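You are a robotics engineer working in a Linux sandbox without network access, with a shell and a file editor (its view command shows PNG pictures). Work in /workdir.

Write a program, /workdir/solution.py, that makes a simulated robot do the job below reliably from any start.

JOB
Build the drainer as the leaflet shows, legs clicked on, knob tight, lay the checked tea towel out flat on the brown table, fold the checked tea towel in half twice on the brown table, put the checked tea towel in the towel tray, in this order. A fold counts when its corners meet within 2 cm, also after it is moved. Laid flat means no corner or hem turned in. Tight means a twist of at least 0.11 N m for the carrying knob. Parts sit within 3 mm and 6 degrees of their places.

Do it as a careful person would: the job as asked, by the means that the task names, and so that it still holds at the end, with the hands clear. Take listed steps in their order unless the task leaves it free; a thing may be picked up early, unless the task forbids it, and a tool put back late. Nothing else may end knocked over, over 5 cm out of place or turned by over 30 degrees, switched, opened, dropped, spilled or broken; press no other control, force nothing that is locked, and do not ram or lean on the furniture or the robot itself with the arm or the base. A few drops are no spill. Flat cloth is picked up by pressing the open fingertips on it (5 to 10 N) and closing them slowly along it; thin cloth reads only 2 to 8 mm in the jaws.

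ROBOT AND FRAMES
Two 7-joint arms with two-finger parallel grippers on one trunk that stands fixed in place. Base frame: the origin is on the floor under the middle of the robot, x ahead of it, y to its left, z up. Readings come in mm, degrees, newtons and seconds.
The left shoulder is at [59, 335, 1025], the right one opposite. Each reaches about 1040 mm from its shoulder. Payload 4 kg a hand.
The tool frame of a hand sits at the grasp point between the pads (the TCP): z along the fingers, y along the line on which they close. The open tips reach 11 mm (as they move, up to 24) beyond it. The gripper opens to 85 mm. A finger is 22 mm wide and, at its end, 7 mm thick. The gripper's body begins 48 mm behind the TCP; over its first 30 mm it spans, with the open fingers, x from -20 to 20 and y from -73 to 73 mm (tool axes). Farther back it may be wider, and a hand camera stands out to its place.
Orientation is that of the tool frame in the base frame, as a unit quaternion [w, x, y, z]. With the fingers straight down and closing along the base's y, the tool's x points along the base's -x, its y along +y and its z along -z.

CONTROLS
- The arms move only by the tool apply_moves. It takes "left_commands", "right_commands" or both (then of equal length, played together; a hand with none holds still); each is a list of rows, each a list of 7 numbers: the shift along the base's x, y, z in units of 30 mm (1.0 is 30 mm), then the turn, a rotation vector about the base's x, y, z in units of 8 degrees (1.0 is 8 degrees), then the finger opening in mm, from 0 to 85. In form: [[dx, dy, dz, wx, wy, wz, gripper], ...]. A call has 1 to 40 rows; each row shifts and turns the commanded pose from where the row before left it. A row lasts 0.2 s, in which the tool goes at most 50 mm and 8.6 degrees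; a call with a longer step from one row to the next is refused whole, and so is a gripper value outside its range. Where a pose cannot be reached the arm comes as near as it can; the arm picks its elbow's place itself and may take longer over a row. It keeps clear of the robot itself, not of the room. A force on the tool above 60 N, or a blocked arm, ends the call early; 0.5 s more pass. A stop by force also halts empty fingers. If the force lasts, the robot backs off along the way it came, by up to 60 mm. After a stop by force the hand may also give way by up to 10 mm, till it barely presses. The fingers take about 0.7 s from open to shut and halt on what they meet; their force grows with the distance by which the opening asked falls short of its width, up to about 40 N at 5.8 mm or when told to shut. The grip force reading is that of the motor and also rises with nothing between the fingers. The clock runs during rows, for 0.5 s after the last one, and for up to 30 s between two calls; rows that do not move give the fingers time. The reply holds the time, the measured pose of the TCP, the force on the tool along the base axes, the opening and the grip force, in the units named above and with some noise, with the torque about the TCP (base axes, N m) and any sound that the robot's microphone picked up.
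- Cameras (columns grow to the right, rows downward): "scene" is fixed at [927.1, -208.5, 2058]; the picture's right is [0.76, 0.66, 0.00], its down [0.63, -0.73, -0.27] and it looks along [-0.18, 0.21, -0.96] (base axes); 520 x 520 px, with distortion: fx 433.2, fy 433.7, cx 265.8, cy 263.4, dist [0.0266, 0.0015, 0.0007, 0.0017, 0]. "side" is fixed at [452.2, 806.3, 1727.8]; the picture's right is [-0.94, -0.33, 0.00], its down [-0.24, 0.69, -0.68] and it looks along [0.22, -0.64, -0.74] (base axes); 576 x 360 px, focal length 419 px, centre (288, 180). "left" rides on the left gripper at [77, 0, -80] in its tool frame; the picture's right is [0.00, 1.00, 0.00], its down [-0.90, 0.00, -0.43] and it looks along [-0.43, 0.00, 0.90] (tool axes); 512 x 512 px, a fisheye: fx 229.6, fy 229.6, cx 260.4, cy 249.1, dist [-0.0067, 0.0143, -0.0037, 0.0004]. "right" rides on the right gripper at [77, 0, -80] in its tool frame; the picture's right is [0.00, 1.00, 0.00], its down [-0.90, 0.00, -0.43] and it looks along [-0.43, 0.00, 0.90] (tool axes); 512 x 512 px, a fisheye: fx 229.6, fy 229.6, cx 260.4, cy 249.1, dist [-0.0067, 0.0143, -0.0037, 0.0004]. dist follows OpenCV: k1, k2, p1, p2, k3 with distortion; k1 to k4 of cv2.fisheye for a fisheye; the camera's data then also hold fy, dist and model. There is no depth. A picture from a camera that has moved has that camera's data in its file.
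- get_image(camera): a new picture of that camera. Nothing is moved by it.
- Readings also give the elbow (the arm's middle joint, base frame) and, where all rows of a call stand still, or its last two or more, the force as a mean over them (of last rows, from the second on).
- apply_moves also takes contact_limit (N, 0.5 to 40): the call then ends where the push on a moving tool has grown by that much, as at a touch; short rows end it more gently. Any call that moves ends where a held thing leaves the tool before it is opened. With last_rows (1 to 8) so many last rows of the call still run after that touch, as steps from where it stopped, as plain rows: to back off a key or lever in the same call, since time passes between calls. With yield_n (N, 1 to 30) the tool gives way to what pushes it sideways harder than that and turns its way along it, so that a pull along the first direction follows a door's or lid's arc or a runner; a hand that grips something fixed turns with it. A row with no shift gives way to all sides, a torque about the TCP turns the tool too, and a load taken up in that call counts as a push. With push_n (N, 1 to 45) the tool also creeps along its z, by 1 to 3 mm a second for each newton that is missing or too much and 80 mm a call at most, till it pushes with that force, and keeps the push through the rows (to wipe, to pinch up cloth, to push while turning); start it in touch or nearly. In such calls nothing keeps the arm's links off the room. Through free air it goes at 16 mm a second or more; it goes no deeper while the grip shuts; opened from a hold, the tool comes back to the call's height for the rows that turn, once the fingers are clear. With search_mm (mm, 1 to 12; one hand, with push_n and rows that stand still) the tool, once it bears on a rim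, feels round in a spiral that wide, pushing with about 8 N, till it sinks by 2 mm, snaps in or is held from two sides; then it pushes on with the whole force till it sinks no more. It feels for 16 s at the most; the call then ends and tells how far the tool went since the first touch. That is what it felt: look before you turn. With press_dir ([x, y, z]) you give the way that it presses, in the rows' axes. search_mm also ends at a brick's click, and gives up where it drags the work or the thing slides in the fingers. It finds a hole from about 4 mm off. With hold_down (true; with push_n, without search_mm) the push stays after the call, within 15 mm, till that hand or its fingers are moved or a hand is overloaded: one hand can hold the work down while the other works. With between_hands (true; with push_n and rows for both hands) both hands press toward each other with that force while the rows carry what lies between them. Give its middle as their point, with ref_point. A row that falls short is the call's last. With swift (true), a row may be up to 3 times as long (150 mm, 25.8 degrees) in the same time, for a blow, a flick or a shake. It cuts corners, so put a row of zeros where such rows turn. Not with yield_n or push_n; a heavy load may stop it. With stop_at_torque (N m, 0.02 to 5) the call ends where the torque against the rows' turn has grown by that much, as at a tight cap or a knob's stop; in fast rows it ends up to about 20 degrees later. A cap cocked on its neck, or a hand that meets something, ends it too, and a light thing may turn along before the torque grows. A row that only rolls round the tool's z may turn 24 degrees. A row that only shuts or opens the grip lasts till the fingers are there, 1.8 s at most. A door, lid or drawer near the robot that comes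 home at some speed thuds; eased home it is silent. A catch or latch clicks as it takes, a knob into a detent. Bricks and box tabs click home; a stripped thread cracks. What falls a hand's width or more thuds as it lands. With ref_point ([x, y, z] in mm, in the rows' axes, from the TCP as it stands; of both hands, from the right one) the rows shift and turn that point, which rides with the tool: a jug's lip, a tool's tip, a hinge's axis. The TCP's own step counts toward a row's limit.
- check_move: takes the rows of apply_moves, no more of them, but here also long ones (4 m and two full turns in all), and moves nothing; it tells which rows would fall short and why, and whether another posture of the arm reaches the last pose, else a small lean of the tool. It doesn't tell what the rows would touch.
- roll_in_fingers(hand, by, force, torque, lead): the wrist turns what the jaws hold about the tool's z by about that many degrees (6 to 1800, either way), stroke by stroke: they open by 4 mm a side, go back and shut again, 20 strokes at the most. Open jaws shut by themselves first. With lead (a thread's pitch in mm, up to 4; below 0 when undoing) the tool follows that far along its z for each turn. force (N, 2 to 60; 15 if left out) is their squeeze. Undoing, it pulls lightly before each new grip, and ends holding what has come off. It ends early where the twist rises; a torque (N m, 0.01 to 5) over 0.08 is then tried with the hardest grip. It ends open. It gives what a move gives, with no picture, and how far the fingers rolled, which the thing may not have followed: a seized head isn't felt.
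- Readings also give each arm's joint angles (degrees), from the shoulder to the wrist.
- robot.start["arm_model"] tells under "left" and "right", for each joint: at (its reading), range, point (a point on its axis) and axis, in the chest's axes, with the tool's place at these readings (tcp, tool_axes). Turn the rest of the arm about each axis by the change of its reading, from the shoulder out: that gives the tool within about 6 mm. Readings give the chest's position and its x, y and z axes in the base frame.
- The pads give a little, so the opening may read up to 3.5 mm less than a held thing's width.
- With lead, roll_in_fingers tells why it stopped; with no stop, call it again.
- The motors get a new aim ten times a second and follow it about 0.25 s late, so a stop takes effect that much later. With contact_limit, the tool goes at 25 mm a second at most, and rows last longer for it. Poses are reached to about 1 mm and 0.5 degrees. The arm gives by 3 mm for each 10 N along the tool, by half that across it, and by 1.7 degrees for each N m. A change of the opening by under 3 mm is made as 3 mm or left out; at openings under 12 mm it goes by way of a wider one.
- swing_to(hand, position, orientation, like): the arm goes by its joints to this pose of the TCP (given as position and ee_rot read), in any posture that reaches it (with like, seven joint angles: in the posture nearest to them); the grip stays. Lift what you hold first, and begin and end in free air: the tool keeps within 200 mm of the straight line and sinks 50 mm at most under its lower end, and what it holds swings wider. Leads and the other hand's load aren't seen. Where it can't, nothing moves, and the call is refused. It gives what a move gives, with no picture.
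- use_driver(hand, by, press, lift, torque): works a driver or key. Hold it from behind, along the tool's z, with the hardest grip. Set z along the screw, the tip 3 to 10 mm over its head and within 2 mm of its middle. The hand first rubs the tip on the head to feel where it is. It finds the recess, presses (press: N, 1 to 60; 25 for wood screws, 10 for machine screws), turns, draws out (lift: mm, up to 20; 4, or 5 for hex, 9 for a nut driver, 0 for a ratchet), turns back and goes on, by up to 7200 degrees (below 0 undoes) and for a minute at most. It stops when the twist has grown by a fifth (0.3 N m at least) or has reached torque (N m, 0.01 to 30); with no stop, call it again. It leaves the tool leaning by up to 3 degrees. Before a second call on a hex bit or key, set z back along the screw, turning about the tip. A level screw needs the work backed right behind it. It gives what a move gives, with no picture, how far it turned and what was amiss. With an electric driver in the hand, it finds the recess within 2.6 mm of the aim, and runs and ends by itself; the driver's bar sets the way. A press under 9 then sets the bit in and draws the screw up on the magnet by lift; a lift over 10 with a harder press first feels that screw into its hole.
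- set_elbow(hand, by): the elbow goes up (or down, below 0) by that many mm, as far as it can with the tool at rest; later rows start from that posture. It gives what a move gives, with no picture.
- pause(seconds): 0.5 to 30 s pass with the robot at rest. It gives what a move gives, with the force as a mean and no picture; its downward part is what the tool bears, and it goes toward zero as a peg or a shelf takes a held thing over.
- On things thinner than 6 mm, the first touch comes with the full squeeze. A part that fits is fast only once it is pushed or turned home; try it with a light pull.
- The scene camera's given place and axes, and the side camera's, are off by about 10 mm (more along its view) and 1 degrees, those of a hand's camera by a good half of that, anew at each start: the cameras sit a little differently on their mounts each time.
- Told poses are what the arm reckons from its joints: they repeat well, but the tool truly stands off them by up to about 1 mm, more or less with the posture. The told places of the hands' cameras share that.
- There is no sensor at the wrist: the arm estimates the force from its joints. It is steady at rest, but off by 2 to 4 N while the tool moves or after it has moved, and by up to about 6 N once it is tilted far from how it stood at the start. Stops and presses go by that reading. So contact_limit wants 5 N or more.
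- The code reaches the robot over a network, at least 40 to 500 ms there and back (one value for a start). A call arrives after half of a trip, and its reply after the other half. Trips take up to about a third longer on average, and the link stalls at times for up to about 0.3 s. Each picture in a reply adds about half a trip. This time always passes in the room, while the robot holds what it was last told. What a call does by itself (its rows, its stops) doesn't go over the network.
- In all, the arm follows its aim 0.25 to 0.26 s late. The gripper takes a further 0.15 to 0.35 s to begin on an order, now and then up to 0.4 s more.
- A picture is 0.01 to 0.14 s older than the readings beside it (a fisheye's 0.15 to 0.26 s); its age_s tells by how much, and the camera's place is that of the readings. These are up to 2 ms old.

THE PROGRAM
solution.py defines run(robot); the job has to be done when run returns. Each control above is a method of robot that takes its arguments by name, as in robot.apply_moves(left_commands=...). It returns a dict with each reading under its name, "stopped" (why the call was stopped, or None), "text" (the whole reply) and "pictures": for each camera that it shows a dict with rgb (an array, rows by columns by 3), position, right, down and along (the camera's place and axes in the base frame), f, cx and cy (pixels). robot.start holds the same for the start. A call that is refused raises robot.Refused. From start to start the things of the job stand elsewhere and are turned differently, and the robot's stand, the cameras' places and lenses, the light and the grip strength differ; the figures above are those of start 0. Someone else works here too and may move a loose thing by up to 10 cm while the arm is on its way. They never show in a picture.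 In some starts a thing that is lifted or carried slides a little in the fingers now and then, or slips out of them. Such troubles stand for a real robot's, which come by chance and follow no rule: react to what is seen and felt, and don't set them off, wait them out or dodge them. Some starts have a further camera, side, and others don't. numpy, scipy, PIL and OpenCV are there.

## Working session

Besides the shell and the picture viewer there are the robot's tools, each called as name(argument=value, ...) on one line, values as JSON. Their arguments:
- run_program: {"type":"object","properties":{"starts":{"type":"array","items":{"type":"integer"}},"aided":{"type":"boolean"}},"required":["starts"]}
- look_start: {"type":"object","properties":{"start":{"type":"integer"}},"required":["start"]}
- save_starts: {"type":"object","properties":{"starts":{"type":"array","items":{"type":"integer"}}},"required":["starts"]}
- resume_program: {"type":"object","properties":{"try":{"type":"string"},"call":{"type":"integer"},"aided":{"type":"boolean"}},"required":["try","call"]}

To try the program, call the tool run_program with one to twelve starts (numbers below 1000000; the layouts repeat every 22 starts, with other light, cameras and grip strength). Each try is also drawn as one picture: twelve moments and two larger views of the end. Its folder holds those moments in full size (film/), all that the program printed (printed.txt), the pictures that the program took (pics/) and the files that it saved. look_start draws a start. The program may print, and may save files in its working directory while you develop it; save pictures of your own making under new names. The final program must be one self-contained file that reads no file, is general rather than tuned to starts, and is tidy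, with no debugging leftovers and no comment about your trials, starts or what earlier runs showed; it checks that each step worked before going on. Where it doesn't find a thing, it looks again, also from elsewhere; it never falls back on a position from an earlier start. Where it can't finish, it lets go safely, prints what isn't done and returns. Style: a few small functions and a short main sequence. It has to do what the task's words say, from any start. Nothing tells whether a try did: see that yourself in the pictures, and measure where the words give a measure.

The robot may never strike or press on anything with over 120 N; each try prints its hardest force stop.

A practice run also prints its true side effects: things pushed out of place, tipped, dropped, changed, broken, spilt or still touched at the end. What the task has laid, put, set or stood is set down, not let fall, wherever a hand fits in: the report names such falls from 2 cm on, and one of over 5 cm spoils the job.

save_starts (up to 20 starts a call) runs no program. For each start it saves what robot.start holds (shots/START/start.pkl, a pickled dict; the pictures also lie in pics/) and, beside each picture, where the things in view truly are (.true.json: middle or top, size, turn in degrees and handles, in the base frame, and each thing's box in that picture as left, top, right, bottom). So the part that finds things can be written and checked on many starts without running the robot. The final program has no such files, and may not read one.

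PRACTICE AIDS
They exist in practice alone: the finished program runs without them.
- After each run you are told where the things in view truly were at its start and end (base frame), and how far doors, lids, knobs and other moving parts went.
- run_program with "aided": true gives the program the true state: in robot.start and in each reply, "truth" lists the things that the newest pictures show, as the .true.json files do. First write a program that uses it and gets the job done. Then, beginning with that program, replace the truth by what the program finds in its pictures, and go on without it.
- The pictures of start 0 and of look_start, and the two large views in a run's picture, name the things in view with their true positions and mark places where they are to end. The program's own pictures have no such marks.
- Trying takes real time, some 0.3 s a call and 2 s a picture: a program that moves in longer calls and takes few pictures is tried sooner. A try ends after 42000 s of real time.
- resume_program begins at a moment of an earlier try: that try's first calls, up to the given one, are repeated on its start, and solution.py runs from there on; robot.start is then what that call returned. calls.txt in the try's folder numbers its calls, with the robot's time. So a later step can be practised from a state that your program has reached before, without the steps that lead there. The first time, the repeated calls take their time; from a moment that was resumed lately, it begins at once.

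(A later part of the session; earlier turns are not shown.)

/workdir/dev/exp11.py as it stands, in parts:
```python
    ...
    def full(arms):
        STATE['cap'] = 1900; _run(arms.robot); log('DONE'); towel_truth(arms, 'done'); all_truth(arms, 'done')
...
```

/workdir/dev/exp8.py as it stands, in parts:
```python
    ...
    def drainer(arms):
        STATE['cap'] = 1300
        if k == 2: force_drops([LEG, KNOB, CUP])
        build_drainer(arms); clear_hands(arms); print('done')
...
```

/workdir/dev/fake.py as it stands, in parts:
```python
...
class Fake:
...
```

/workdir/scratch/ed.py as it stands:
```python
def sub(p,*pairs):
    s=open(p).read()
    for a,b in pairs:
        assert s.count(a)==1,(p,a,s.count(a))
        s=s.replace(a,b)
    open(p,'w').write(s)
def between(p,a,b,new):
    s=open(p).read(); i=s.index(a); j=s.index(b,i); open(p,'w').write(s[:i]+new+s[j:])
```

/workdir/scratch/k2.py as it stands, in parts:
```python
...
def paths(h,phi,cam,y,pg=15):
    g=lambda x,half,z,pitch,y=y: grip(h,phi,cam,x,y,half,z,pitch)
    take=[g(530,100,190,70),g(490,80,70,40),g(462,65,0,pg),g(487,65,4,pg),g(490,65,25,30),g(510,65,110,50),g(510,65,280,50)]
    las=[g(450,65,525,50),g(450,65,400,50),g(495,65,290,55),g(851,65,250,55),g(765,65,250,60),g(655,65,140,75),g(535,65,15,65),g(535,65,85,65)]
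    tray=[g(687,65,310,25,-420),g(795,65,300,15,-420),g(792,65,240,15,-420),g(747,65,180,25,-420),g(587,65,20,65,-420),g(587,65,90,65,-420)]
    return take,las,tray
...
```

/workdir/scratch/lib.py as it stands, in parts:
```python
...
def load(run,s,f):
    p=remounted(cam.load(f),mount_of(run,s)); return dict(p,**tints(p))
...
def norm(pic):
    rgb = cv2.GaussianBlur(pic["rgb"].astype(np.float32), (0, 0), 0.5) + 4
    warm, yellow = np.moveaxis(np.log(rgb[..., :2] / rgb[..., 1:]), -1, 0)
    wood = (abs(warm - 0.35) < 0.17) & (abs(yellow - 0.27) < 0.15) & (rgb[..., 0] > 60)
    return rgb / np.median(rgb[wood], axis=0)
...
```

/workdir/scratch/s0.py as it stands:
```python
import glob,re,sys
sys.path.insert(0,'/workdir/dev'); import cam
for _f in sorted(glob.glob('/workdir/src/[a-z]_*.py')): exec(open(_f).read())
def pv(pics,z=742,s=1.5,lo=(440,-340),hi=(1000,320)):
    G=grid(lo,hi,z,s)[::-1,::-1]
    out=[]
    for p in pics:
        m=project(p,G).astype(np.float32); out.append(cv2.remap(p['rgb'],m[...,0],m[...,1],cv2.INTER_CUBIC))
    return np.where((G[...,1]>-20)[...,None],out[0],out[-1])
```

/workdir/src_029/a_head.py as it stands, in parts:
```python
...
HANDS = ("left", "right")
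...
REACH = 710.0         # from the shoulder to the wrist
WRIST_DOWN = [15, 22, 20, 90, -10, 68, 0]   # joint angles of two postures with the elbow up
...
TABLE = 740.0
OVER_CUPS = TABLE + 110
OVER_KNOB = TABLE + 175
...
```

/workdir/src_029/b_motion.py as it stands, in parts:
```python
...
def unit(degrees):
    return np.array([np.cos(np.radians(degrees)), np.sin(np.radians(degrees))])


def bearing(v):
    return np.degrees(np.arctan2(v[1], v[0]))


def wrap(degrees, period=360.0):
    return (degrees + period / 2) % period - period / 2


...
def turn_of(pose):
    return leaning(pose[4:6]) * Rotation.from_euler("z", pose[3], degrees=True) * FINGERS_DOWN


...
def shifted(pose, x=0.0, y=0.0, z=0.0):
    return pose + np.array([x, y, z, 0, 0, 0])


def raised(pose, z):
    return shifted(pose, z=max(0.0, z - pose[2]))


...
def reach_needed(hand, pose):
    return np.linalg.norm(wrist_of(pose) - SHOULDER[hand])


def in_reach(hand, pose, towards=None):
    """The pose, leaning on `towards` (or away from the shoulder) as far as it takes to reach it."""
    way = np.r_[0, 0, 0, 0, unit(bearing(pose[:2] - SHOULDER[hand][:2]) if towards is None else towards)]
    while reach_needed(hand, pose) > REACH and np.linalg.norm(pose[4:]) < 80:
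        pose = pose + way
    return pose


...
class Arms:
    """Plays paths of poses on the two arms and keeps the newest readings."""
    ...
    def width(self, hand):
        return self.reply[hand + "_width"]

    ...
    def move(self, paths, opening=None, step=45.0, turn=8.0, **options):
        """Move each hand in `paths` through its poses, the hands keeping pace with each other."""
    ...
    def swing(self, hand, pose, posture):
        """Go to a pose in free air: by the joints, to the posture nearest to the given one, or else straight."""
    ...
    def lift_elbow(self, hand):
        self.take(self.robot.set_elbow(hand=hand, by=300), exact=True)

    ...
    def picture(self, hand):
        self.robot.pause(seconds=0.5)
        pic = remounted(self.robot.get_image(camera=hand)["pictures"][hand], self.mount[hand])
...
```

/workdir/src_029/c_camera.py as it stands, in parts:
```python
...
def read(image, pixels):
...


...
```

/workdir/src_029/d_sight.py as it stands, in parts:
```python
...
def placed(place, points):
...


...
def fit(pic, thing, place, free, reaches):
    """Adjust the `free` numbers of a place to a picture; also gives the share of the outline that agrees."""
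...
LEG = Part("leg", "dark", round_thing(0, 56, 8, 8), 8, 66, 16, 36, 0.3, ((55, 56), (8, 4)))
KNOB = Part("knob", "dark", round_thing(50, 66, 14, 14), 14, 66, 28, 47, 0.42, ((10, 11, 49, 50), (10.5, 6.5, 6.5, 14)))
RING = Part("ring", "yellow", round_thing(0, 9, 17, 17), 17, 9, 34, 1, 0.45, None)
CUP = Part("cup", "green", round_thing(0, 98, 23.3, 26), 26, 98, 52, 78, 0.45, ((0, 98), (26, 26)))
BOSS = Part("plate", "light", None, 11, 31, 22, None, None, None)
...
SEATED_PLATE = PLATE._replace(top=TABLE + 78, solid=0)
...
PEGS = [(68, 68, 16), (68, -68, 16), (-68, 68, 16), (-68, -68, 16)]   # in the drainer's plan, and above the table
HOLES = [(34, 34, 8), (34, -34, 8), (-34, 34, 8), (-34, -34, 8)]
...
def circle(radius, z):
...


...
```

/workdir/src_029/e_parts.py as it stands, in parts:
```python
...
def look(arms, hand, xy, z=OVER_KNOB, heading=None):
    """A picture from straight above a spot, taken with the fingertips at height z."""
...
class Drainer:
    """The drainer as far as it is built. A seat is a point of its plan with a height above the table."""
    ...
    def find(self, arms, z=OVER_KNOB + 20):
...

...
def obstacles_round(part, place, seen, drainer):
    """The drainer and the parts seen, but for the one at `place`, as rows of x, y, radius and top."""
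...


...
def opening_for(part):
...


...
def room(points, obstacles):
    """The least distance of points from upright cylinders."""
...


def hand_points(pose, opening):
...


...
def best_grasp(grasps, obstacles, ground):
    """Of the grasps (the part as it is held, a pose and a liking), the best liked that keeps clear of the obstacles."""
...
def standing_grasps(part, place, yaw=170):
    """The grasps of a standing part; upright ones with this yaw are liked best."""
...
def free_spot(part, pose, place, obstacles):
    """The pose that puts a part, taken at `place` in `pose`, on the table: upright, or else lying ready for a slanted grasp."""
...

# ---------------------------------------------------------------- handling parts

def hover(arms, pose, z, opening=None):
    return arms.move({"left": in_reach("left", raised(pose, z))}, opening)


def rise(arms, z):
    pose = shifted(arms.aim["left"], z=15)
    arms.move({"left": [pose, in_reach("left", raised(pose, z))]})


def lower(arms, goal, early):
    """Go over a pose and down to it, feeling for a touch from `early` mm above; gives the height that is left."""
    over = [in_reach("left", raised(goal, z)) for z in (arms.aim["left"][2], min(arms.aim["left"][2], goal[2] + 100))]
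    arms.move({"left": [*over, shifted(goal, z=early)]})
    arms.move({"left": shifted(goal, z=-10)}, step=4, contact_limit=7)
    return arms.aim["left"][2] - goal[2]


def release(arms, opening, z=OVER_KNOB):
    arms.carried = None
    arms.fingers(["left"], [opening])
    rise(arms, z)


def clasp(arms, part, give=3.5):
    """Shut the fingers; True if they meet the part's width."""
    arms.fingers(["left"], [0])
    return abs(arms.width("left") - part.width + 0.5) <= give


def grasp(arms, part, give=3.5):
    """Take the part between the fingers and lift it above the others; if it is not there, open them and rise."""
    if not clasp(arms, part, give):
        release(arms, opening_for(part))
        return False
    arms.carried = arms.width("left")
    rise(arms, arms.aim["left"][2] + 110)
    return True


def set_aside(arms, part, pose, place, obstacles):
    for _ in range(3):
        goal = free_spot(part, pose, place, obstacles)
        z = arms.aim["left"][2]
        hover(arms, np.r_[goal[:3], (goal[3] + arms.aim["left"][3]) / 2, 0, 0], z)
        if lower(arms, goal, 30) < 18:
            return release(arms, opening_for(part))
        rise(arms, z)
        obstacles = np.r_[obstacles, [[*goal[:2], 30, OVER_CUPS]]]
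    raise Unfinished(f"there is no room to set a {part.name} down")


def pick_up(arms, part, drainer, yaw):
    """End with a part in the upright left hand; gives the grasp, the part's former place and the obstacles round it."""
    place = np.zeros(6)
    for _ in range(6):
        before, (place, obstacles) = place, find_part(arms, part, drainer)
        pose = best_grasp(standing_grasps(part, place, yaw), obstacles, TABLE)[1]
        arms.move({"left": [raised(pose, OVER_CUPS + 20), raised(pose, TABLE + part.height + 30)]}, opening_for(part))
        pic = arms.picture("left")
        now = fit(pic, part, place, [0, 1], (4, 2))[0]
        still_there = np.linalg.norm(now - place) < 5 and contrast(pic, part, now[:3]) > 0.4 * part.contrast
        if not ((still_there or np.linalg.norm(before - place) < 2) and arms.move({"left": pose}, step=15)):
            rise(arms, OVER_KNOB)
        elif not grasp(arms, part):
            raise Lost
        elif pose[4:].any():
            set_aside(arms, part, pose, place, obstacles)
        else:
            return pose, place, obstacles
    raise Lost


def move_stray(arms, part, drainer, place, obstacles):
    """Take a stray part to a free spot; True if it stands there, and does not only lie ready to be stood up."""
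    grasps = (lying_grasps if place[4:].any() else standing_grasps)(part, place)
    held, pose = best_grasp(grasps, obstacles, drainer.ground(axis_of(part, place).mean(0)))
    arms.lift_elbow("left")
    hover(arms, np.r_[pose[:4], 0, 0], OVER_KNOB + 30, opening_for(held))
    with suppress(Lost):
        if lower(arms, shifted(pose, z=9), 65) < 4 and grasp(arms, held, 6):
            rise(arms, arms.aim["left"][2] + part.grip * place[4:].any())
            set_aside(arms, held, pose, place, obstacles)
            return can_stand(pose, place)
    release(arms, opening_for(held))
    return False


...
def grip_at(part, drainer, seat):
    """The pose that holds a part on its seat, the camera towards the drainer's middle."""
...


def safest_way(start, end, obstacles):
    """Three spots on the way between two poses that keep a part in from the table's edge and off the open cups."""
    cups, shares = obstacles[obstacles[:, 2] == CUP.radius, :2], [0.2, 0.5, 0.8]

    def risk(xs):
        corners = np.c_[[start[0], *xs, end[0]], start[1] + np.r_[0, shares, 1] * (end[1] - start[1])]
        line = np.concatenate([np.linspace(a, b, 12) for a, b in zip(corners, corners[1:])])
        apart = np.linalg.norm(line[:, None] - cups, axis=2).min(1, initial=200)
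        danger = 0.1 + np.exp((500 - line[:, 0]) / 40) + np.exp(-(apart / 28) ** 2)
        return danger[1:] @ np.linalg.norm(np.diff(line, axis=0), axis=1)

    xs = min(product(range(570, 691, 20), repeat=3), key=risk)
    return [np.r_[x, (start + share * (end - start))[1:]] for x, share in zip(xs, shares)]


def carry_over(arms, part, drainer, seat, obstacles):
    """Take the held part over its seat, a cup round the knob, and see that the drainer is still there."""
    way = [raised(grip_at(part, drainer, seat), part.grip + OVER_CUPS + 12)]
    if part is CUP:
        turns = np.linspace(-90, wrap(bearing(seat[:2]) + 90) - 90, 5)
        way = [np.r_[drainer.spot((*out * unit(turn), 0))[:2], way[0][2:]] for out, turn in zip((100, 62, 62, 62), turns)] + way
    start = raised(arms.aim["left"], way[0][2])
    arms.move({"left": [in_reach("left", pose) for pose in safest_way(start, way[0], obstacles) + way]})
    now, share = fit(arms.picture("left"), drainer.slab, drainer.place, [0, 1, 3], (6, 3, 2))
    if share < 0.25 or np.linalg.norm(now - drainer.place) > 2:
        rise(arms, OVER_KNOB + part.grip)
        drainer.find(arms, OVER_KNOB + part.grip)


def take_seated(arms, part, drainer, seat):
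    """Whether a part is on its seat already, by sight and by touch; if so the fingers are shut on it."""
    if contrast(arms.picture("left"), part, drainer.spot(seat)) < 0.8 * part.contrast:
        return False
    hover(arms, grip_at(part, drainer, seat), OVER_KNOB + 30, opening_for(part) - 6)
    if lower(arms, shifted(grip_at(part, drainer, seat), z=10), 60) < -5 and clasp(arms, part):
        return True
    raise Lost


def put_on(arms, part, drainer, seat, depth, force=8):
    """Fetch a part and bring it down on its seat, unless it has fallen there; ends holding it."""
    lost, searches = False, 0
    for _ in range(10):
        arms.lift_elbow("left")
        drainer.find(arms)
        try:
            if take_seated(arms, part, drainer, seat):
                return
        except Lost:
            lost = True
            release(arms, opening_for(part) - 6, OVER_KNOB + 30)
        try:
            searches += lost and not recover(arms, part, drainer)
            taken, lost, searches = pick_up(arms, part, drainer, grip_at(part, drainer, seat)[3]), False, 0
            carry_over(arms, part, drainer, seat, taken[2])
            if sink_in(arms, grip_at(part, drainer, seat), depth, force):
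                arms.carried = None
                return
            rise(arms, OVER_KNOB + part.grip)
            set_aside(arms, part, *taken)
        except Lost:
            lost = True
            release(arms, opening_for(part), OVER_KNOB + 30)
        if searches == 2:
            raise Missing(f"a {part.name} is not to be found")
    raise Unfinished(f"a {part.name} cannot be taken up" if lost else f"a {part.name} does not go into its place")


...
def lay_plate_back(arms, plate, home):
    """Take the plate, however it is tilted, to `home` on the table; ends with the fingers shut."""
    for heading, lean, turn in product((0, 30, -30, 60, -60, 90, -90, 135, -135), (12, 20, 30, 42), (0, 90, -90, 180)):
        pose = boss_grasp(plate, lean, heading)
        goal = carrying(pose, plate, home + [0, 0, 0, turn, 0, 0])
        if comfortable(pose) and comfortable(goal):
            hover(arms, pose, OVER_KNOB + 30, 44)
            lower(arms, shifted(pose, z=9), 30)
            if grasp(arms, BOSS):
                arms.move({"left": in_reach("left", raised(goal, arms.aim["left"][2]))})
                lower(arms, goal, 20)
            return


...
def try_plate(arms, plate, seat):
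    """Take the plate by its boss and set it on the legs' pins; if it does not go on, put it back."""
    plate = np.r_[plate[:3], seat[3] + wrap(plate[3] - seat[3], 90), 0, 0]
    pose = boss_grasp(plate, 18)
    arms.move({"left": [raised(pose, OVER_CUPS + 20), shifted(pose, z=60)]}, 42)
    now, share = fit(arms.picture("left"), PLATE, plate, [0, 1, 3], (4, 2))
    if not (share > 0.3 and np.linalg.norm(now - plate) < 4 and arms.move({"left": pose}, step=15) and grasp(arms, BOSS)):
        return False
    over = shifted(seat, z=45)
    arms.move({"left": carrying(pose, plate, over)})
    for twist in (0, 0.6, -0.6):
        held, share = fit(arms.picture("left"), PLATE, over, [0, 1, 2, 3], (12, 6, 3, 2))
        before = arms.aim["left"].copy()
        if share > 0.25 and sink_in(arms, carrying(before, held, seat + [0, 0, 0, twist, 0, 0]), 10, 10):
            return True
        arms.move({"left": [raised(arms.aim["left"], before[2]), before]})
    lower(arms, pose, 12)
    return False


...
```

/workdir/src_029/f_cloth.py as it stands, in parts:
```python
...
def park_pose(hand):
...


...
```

```bash
cd /workdir && cat > scratch/e30.py <<'E'
exec(open('/workdir/scratch/ed.py').read())
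p='/workdir/src/e_parts.py'
sub(p,
('''# ---------------------------------------------------------------- handling parts
''','''# ---------------------------------------------------------------- handling parts

Load = namedtuple("Load", "part pose place obstacles")   # a part, how and where it was taken up, and what stood round it


def clear_of(obstacles, pose, points, shifts):
    """For each level shift of a pose, the lowest at which these points, moving with it, clear table and obstacles."""
    apart = np.linalg.norm((shifts[:, None] + points[:, :2])[:, :, None] - obstacles[:, :2], axis=-1) - obstacles[:, 2]
    rises = np.where(apart < 14, obstacles[:, 3] + 18, TABLE + 10).max(2) - points[:, 2]
    return pose + np.c_[shifts, rises.max(1), np.zeros((len(shifts), 3))]


def cheapest_way(stations, dangers):
    """One pose of each station, from the middle one of the first to that of the last, with the least danger on the way."""
    lanes = np.arange(len(stations[0]))
    costs, ways = np.where(lanes == len(lanes) // 2, 0, np.inf), [[pose] for pose in stations[0]]
    for before, station, danger in zip(stations, stations[1:], dangers[1:]):
        totals = costs + np.linalg.norm(station[:, None, :3] - before[:, :3], axis=2) * danger[:, None]
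        totals[np.abs(lanes[:, None] - lanes) > 2] = np.inf
        costs, ways = totals.min(1), [ways[k] + [pose] for k, pose in zip(totals.argmin(1), station)]
    return np.array(ways[len(lanes) // 2])


def carry(arms, load, goal):
    """Take the held part to just above a pose: low, round or over the obstacles, and in from the table's edge."""
    part, start, unsure = load.part, arms.aim["left"], 8 * load.place[4:].any()
    body = np.concatenate([circle(part.radius, z) for z in np.linspace(-unsure, part.height + unsure, 4)])
    body = turn_of(load.pose).inv().apply(placed(load.place, body) - load.pose[:3])
    middle, count = np.r_[(start + goal)[:4] / 2, 0, 0], 5 + int(np.linalg.norm((goal - start)[:2]) / 30)
    shifts = np.outer(np.arange(-100, 101, 10), unit(bearing(goal - start) + 90))
    stations, dangers = [], []
    for pose in np.r_[np.linspace(start, middle, count), np.linspace(middle, goal, count)[1:]]:
        held = pose[:3] + turn_of(pose).apply(body)
        station = clear_of(load.obstacles, pose, np.r_[held, hand_points(pose, part.width)], shifts)
        drop = held[:, 2].min() + station[:, 2] - pose[2] - TABLE
        too_far = [reach_needed("left", p) > REACH or p[0] > max(715, pose[0]) for p in station]
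        stations.append(station)
        dangers.append((drop + 10) * (1 + np.exp((580 - station[:, 0]) / 40)) + 1000 * np.array(too_far))
    way = cheapest_way(stations, dangers)
    way[0] = raised(way[0], start[2])
    rows_off = np.abs(np.subtract.outer(range(len(way)), range(len(way))))
    way[:, 2] = (way[:, 2] - 25 * np.maximum(0, rows_off - 1)).max(1)
    arms.move({"left": [shifted(start, z=9), *(in_reach("left", pose) for pose in way)]}, step=35)

'''),
('''    """Take the part between the fingers and lift it above the others; if it is not there, open them and rise."""''',
 '''    """Take the part between the fingers; if it is not there, open them and rise."""'''),
('''    arms.carried = arms.width("left")
    rise(arms, arms.aim["left"][2] + 110)
''','''    arms.carried = arms.width("left")
'''),
('''    """End with a part in the upright left hand; gives the grasp, the part's former place and the obstacles round it."""''',
 '''    """End with a part in the upright left hand; gives that load."""'''),
('''            set_aside(arms, part, pose, place, obstacles)
        else:
            return pose, place, obstacles
''','''            set_aside(arms, Load(part, pose, place, obstacles))
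        else:
            return Load(part, pose, place, obstacles)
'''),
('''            rise(arms, arms.aim["left"][2] + part.grip * place[4:].any())
            set_aside(arms, held, pose, place, obstacles)
''','''            set_aside(arms, Load(held, pose, place, obstacles))
'''),
('''            taken, lost, searches = pick_up(''','''            load, lost, searches = pick_up('''),
('''            carry_over(arms, part, drainer, seat, taken[2])''','''            carry_over(arms, load, drainer, seat)'''),
('''            rise(arms, OVER_KNOB + part.grip)
            set_aside(arms, part, *taken)
''','''            rise(arms, OVER_CUPS + 20 + part.grip)
            set_aside(arms, load)
'''),
('''            if grasp(arms, BOSS):
                arms.move(''','''            if grasp(arms, BOSS):
                rise(arms, arms.aim["left"][2] + 110)
                arms.move('''),
('''    over = shifted(seat, z=45)
''','''    over = shifted(seat, z=45)
    rise(arms, OVER_CUPS + 10)
'''),
)
between(p,'def set_aside(','def pick_up(','''def set_aside(arms, load):
    goal = free_spot(*load)
    carry(arms, load, goal)
    lower(arms, goal, 10 + 8 * load.place[4:].any())
    release(arms, opening_for(load.part))


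''')
between(p,'def safest_way(','def take_seated(','''def carry_over(arms, load, drainer, seat):
    """Take the held part over its seat, a cup a little out from the knob, and see that the drainer is still there."""
    goal = grip_at(load.part, drainer, seat)
    carry(arms, load, shifted(goal, *(goal - drainer.place)[:2] * 0.2 * (load.part is CUP)))
    now, share = fit(arms.picture("left"), drainer.slab, drainer.place, [0, 1, 3], (6, 3, 2))
    if share < 0.25 or np.linalg.norm(now - drainer.place) > 2:
        rise(arms, OVER_KNOB + load.part.grip)
        drainer.find(arms, OVER_KNOB + load.part.grip)


''')
E
python3 scratch/e30.py && sh mk.sh && grep -n "> carry_over" runs/029_start1006/log.txt | head -3; grep -n "pick_up\|find_part" runs/029_start1006/log.txt | head
```

```text
1609 solution.py
51:  > carry_over  leg  (68,68,16) <424> 
93:  > carry_over  leg  (68,-68,16) <428> 
134:  > carry_over  leg  (-68,68,16) <420> 
34:  > pick_up  leg  34.61 
35:   > find_part  leg  
42:   < find_part ([589.9,244.7,740.0,0.0,0.0,0.0],<424>)
50:  < pick_up ([589.9,244.7,776.0,85.3,-0.0,-0.0],[589.9,244.7,740.0,0.0,0.0,0.0],<424>)
76:  > pick_up  leg  304.57 
77:   > find_part  leg  
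84:   < find_part ([594.3,121.7,740.0,0.0,0.0,0.0],<428>)
92:  < pick_up ([594.3,121.7,776.0,263.3,0.0,0.0],[594.3,121.7,740.0,0.0,0.0,0.0],<428>)
117:  > pick_up  leg  124.55 
118:   > find_part  leg  
```

```bash
cd /workdir && python3 - <<'E'
import json
T=json.load(open('shots/3/pics/000_scene.true.json'))['things']
for t in T: print({k:v for k,v in t.items() if k!='box'})
E
```

```text
{'name': 'drainer base', 'centre': [618.0, 369.0, 754.0], 'size': [164.0, 164.0, 28.0], 'yaw': -92.0, 'tilt': 0, 'foot_top_z': [740.0, 768.0]}
{'name': 'hole plate', 'centre': [809.0, 372.0, 755.0], 'size': [160.0, 160.0, 31.0], 'yaw': -88.0, 'tilt': 0, 'foot_top_z': [740.0, 771.0]}
{'name': 'cutlery cup', 'centre': [679.0, 214.0, 789.0], 'size': [52.0, 52.0, 98.0], 'yaw': -74.0, 'tilt': 0, 'foot_top_z': [740.0, 838.0]}
{'name': 'cutlery cup', 'centre': [707.0, 41.0, 789.0], 'size': [52.0, 52.0, 98.0], 'yaw': -75.0, 'tilt': 0, 'foot_top_z': [740.0, 838.0]}
{'name': 'cutlery cup', 'centre': [699.0, -43.0, 789.0], 'size': [52.0, 52.0, 98.0], 'yaw': -92.0, 'tilt': 0, 'foot_top_z': [740.0, 838.0]}
{'name': 'cutlery cup', 'centre': [705.0, -135.0, 789.0], 'size': [52.0, 52.0, 98.0], 'yaw': -71.0, 'tilt': 0, 'foot_top_z': [740.0, 838.0]}
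{'name': 'marker ring', 'centre': [557.0, -126.0, 744.0], 'size': [34.0, 34.0, 9.0], 'yaw': -111.0, 'tilt': 0, 'foot_top_z': [740.0, 749.0]}
{'name': 'drainer leg', 'centre': [543.0, 226.0, 773.0], 'size': [16.0, 16.0, 66.0], 'yaw': -117.0, 'tilt': 0, 'foot_top_z': [740.0, 806.0]}
{'name': 'drainer leg', 'centre': [592.0, 142.0, 773.0], 'size': [16.0, 16.0, 66.0], 'yaw': -73.0, 'tilt': 0, 'foot_top_z': [740.0, 806.0]}
{'name': 'drainer leg', 'centre': [561.0, 179.0, 773.0], 'size': [16.0, 16.0, 66.0], 'yaw': -89.0, 'tilt': 0, 'foot_top_z': [740.0, 806.0]}
{'name': 'drainer leg', 'centre': [678.0, 121.0, 773.0], 'size': [16.0, 16.0, 66.0], 'yaw': -54.0, 'tilt': 0, 'foot_top_z': [740.0, 806.0]}
{'name': 'carrying knob', 'centre': [559.0, 5.0, 773.0], 'size': [28.0, 28.0, 66.0], 'yaw': -57.0, 'tilt': 0, 'foot_top_z': [740.0, 806.0]}
{'name': 'checked tea towel', 'centre': [820.0, -42.0, 759.0], 'corners': [[782.0, 147.0, 746.0], [770.0, -156.0, 769.0], [840.0, -179.0, 753.0], [877.0, 93.0, 745.0]], 'top_z': 797.0, 'own_corners': [[788.0, -34.0, 741.0], [814.0, -189.0, 741.0], [760.0, 1.0, 767.0], [782.0, 147.0, 746.0]], 'lies_open': 0.17}
{'name': 'brown table', 'top': [810.0, -10.0, 740.0], 'size': [1190.0, 620.0], 'yaw': -90.0}
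{'name': 'towel tray', 'top': [695.0, -420.0, 744.0], 'size': [234.0, 304.0], 'yaw': -90.0}
{'name': 'towel tray', 'centre': [695.0, -420.0, 755.0], 'size': [240.0, 310.0, 30.0], 'yaw': -90.0, 'tilt': 0, 'foot_top_z': [740.0, 770.0]}
```

```bash
cd /workdir && cat > scratch/t12.py <<'E'
import sys,json,time; sys.path.insert(0,'/workdir/dev')
exec(open('/workdir/scratch/s0.py').read())
from fake import Fake
K={'cutlery cup':CUP,'marker ring':RING,'drainer leg':LEG,'carrying knob':KNOB}
def one(s):
    T=json.load(open(f'/workdir/shots/{s}/pics/000_scene.true.json'))['things']
    parts=[(K[t['name']],np.r_[t['centre'][:2],TABLE,0,0,0]) for t in T if t['name'] in K]
    b=[t for t in T if t['name']=='drainer base'][0]; base=np.r_[b['centre'][:2],756,wrap(b['yaw'],90),0,0]
    R=Fake(s); A=Arms(R)
    for h in HANDS: A.swing(h,park_pose(h),WRIST_DOWN)
    D=Drainer(base); im=np.full((720,420,3),255,np.uint8)
    px=lambda p:(int(p[0]-450),int(520-p[1]))
    for k,p in parts: cv2.circle(im,px(p),k.radius,(120,120,120),1)
    cv2.polylines(im,[np.int32([px(p) for p in placed(base,np.array(PEGS)*82/68)[[0,1,3,2]]])],1,(0,0,0)); cv2.line(im,(50,0),(50,720),(0,0,0))
    res=[]
    mv=A.move; rec=[]
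    def move(paths,*a,**k): rec.append(np.r_[[A.aim['left']],np.atleast_2d(paths['left'])]); return mv(paths,*a,**k)
    A.move=move
    def do(load,goal):
        t=time.process_time(); t0=R.st['time']; carry(A,load,goal); W=rec[-1]; t=time.process_time()-t
        fine=np.concatenate([np.linspace(a,b,6) for a,b in zip(W[1:],W[2:])])
        fine=ndimage.gaussian_filter1d(fine,4,axis=0,mode='nearest')
        body=np.concatenate([np.c_[load.part.radius*unit(np.arange(0,360,15)).T,np.full(24,z)] for z in np.linspace(0,load.part.height,5)])
        body=turn_of(load.pose).inv().apply(placed(load.place,body)-load.pose[:3])
        cl=min(room(np.r_[p[:3]+turn_of(p).apply(body),hand_points(p,load.part.width)],load.obstacles) for p in fine[12:])
        h=np.array([(p[:3]+turn_of(p).apply(body))[:,2].min()-TABLE for p in W])
        for a,b,z in zip(W,W[1:],h[1:]): cv2.line(im,px(a),px(b),(int(min(255,z*2.5)),int(max(0,180-z*3)),0 if z<15 else 120),2)
        res.append(f'{load.part.name[0]} c{cl:.0f} hi{(h>25).sum()}/{len(h)} {R.st["time"]-t0:.0f}s')
        return t
    todo=[(LEG,p) for p in PEGS]+[(RING,(0,0,78)),(KNOB,(0,0,100))]+[(CUP,h) for h in HOLES]; tt=0
    for part,seat in todo:
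        if part is RING: D.slab,D.place,D.floor=SEATED_PLATE,raised(base,818),818; D.mounted.append((BOSS,(0,0,72)))
        c=[i for i,(k,p) in enumerate(parts) if k is part]
        if not c: continue
        place=parts.pop(max(c,key=lambda i:parts[i][1][1]))[1]
        for _ in range(3):
            A.lift_elbow('left'); look(A,'left',place[:2]) if 0 else None
            ob=obstacles_round(part,place,parts,D); pose=best_grasp(standing_grasps(part,place,grip_at(part,D,seat)[3]),ob,TABLE)[1]
            A.move({'left':[in_reach('left',raised(pose,OVER_KNOB+30)),pose]}); load=Load(part,pose,place,ob)
            if not pose[4:].any(): break
            g=free_spot(*load); do(load,g); res[-1]+='*'; place=np.r_[g[:2],TABLE,0,0,0]; rise(A,OVER_KNOB)
        goal=grip_at(part,D,seat); tt=max(tt,do(load,shifted(goal,*(goal-D.place)[:2]*0.2*(part is CUP))))
        rise(A,OVER_KNOB+30); D.mounted.append((part,seat if part is not KNOB else (0,0,92)))
    print(s,' | '.join(res),'cpu %.1f'%tt); return im
Arms.picture=lambda *a:None
from multiprocessing import Pool
if __name__=='__main__':
    ims=Pool(6).map(one,[int(a) for a in sys.argv[1:]])
    while len(ims)%4: ims.append(ims[0]*0)
    cv2.imwrite('/workdir/v/m.png',np.vstack([np.hstack(ims[i:i+4]) for i in range(0,len(ims[:8]),4)])[...,::-1])
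E
nproc; time python3 scratch/t12.py $(seq 0 21)
```

```text
2
5 l c15 hi9/23 5s | l c15 hi5/21 5s | l c14 hi18/31 7s | l c15 hi5/27 6s | r c13 hi35/41 9s | k c13 hi13/35 8s | c c11 hi16/27 6s | c c26 hi0/15 4s* | c c9 hi8/25 6s | c c12 hi17/37 8s | c c100 hi0/21 5s* | c c13 hi12/33 7s cpu 0.3
6 l c14 hi20/23 5s | l c16 hi10/21 5s | l c14 hi18/27 6s | l c14 hi16/25 6s | r c17 hi0/21 5s* | r c13 hi26/39 8s | k c12 hi13/33 7s | c c14 hi18/25 6s | c c23 hi0/17 4s* | c c14 hi10/29 6s | c c29 hi0/13 3s* | c c13 hi17/39 8s | c c100 hi0/17 4s* | c c11 hi10/33 7s cpu 0.3
14 l c14 hi19/23 5s | l c13 hi8/21 5s | l c13 hi19/25 6s | l c15 hi5/27 6s | r c13 hi16/39 8s | k c13 hi12/27 6s | c c28 hi0/13 3s* | c c16 hi21/23 5s | c c29 hi0/17 4s* | c c14 hi11/27 6s | c c53 hi0/13 3s* | c c13 hi17/35 8s | c c100 hi0/19 4s* | c c15 hi11/29 6s cpu 0.3
2 l c13 hi17/27 6s | l c14 hi5/23 5s | l c13 hi16/33 7s | l c15 hi5/35 8s | r c14 hi16/33 7s | k c14 hi18/35 8s | c c15 hi19/25 6s | c c14 hi0/17 4s* | c c14 hi12/23 5s | c c12 hi17/33 7s | c c100 hi0/21 5s* | c c12 hi11/33 7s cpu 0.3
7 l c16 hi25/27 6s | l c15 hi10/21 5s | l c14 hi17/31 7s | l c16 hi5/27 6s | r c14 hi15/37 8s | k c14 hi13/33 7s | c c14 hi21/23 5s | c c16 hi12/23 5s | c c29 hi0/15 4s* | c c12 hi17/35 8s | c c100 hi0/17 4s* | c c12 hi11/29 6s cpu 0.3
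12 l c15 hi22/29 6s | l c14 hi18/21 5s | l c15 hi18/33 7s | l c14 hi11/23 5s* | l c14 hi7/17 4s | r c13 hi18/29 6s* | r c13 hi19/25 6s | k c14 hi13/33 7s | c c14 hi21/23 5s | c c24 hi0/17 4s* | c c13 hi11/21 5s | c c11 hi17/33 7s | c c100 hi0/19 4s* | c c13 hi11/29 6s cpu 0.3
18 l c16 hi15/25 6s | l c15 hi5/21 5s | l c14 hi21/29 6s | l c14 hi15/21 5s* | l c14 hi9/19 4s | r c15 hi27/31 7s* | r c14 hi17/19 8s | k c15 hi13/33 7s | c c22 hi0/17 4s* | c c11 hi19/23 5s | c c14 hi11/25 6s | c c12 hi18/35 8s | c c100 hi0/19 4s* | c c11 hi11/31 7s cpu 0.3
4 l c12 hi17/25 6s | l c15 hi6/15 4s | l c14 hi18/27 6s | l c14 hi5/29 6s | r c15 hi14/41 9s | k c14 hi14/29 6s | c c11 hi0/19 4s* | c c15 hi19/21 5s | c c14 hi12/23 5s | c c69 hi0/13 3s* | c c11 hi17/33 7s | c c100 hi0/19 4s* | c c12 hi12/29 6s cpu 0.3
8 l c13 hi17/25 6s | l c15 hi6/15 4s | l c15 hi19/27 6s | l c14 hi18/27 6s* | l c13 hi7/19 4s | r c14 hi26/29 7s | k c12 hi13/33 7s | c c14 hi18/29 6s | c c25 hi0/17 4s* | c c14 hi11/25 6s | c c60 hi0/13 3s* | c c11 hi17/35 8s | c c100 hi0/19 4s* | c c12 hi11/29 6s cpu 0.3
15 l c13 hi18/25 6s | l c15 hi6/17 4s | l c14 hi16/35 8s | l c15 hi5/33 7s | r c15 hi13/45 10s | k c14 hi0/27 6s* | k c14 hi14/25 6s | c c39 hi0/19 4s* | c c13 hi18/23 5s | c c14 hi11/27 6s | c c87 hi0/13 3s* | c c13 hi17/37 8s | c c100 hi0/23 5s* | c c12 hi10/31 7s cpu 0.4
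0 l c15 hi18/23 5s | l c16 hi13/15 6s | l c13 hi17/35 8s | l c15 hi5/29 6s | r c14 hi23/39 8s | k c15 hi13/35 8s | c c15 hi12/21 5s* | c c14 hi17/33 7s | c c11 hi8/19 4s | c c64 hi0/17 4s* | c c12 hi17/35 8s | c c100 hi0/17 4s* | c c13 hi12/31 7s cpu 0.3
9 l c15 hi21/27 6s | l c15 hi12/17 7s | l c15 hi16/33 7s | l c14 hi5/27 6s | r c13 hi20/33 7s | k c14 hi13/31 7s | c c11 hi21/23 5s | c c13 hi11/21 5s | c c38 hi0/17 4s* | c c12 hi18/35 8s | c c100 hi0/17 4s* | c c12 hi11/29 6s cpu 0.3
13 l c15 hi19/23 5s | l c14 hi9/21 5s | l c14 hi18/25 6s | l c14 hi2/25 6s* | l c15 hi7/17 4s | r c14 hi16/35 8s* | r c13 hi21/23 5s | k c13 hi12/33 7s | c c14 hi19/23 5s | c c14 hi11/23 5s | c c43 hi0/15 4s* | c c14 hi17/35 8s | c c100 hi0/17 4s* | c c13 hi11/31 7s cpu 0.3
19 l c15 hi17/27 6s | l c15 hi5/25 6s | l c14 hi16/29 6s | l c13 hi4/27 6s* | l c15 hi7/19 4s | r c14 hi22/41 9s | k c13 hi12/37 8s | c c13 hi19/27 6s | c c14 hi11/27 6s | c c75 hi0/17 4s* | c c12 hi17/37 8s | c c100 hi0/21 5s* | c c11 hi11/33 7s cpu 0.4
1 l c15 hi19/23 5s | l c14 hi7/21 5s | l c13 hi17/27 6s | l c14 hi23/27 6s* | l c14 hi10/19 4s | r c19 hi0/15 4s* | r c11 hi14/39 8s | k c12 hi13/33 7s | c c25 hi0/15 4s* | c c13 hi20/23 5s | c c13 hi11/21 5s | c c12 hi17/35 8s | c c100 hi0/19 4s* | c c11 hi10/31 7s cpu 0.3
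11 l c13 hi18/25 6s | l c16 hi4/21 5s | l c14 hi19/27 6s | l c15 hi4/21 5s | r c14 hi30/39 8s | k c13 hi11/33 7s | c c15 hi17/21 5s* | c c13 hi16/35 8s | c c14 hi10/23 5s | c c48 hi0/17 4s* | c c12 hi17/35 8s | c c100 hi0/19 4s* | c c15 hi11/29 6s cpu 0.3
16 l c15 hi14/27 6s | l c14 hi4/27 6s | l c15 hi29/35 8s | l c15 hi5/29 6s | r c14 hi39/41 10s | k c14 hi13/37 8s | c c11 hi16/29 6s | c c40 hi0/15 4s* | c c14 hi11/27 6s | c c12 hi17/39 8s | c c100 hi0/19 4s* | c c13 hi11/35 8s cpu 0.4
21 l c16 hi24/27 6s | l c14 hi11/27 6s | l c14 hi14/39 8s | l c15 hi0/29 6s* | l c15 hi15/17 4s | r c14 hi15/43 10s | k c14 hi9/29 6s* | k c14 hi22/25 6s | c c14 hi19/23 5s | c c13 hi10/27 6s | c c13 hi17/37 8s | c c100 hi0/15 4s* | c c14 hi10/33 7s cpu 0.4
3 l c14 hi18/27 6s | l c15 hi7/21 5s | l c14 hi17/29 6s | l c15 hi5/25 6s | r c15 hi21/43 10s | k c15 hi13/35 8s | c c14 hi20/23 5s | c c27 hi0/15 4s* | c c12 hi10/31 7s | c c44 hi0/17 4s* | c c12 hi17/35 8s | c c100 hi0/23 5s* | c c13 hi11/31 7s cpu 0.3
10 l c16 hi22/25 6s | l c14 hi12/21 5s | l c14 hi31/33 7s | l c14 hi11/23 5s | r c14 hi0/23 5s* | r c14 hi24/31 7s | k c13 hi13/37 8s | c c14 hi20/23 5s | c c27 hi0/17 4s* | c c13 hi11/25 6s | c c27 hi0/15 4s* | c c14 hi17/35 8s | c c100 hi0/17 4s* | c c13 hi11/31 7s cpu 0.3
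17 l c14 hi20/25 6s | l c16 hi10/21 5s | l c14 hi17/29 6s | l c14 hi19/27 6s | r c15 hi27/29 7s | k c14 hi13/33 7s | c c11 hi21/23 5s | c c14 hi11/21 5s | c c60 hi0/13 3s* | c c12 hi18/35 8s | c c100 hi0/19 4s* | c c12 hi11/29 6s cpu 0.3
20 l c16 hi13/25 6s | l c17 hi6/19 4s | l c13 hi18/31 7s | l c14 hi8/25 6s | r c14 hi7/35 8s* | r c11 hi19/23 5s | k c12 hi9/41 9s | c c38 hi0/17 4s* | c c11 hi17/25 6s | c c15 hi11/27 6s | c c36 hi0/13 3s* | c c12 hi17/39 8s | c c100 hi0/17 4s* | c c13 hi11/35 8s cpu 0.3
real	1m10.382s
user	1m58.158s
sys	0m20.529s
```

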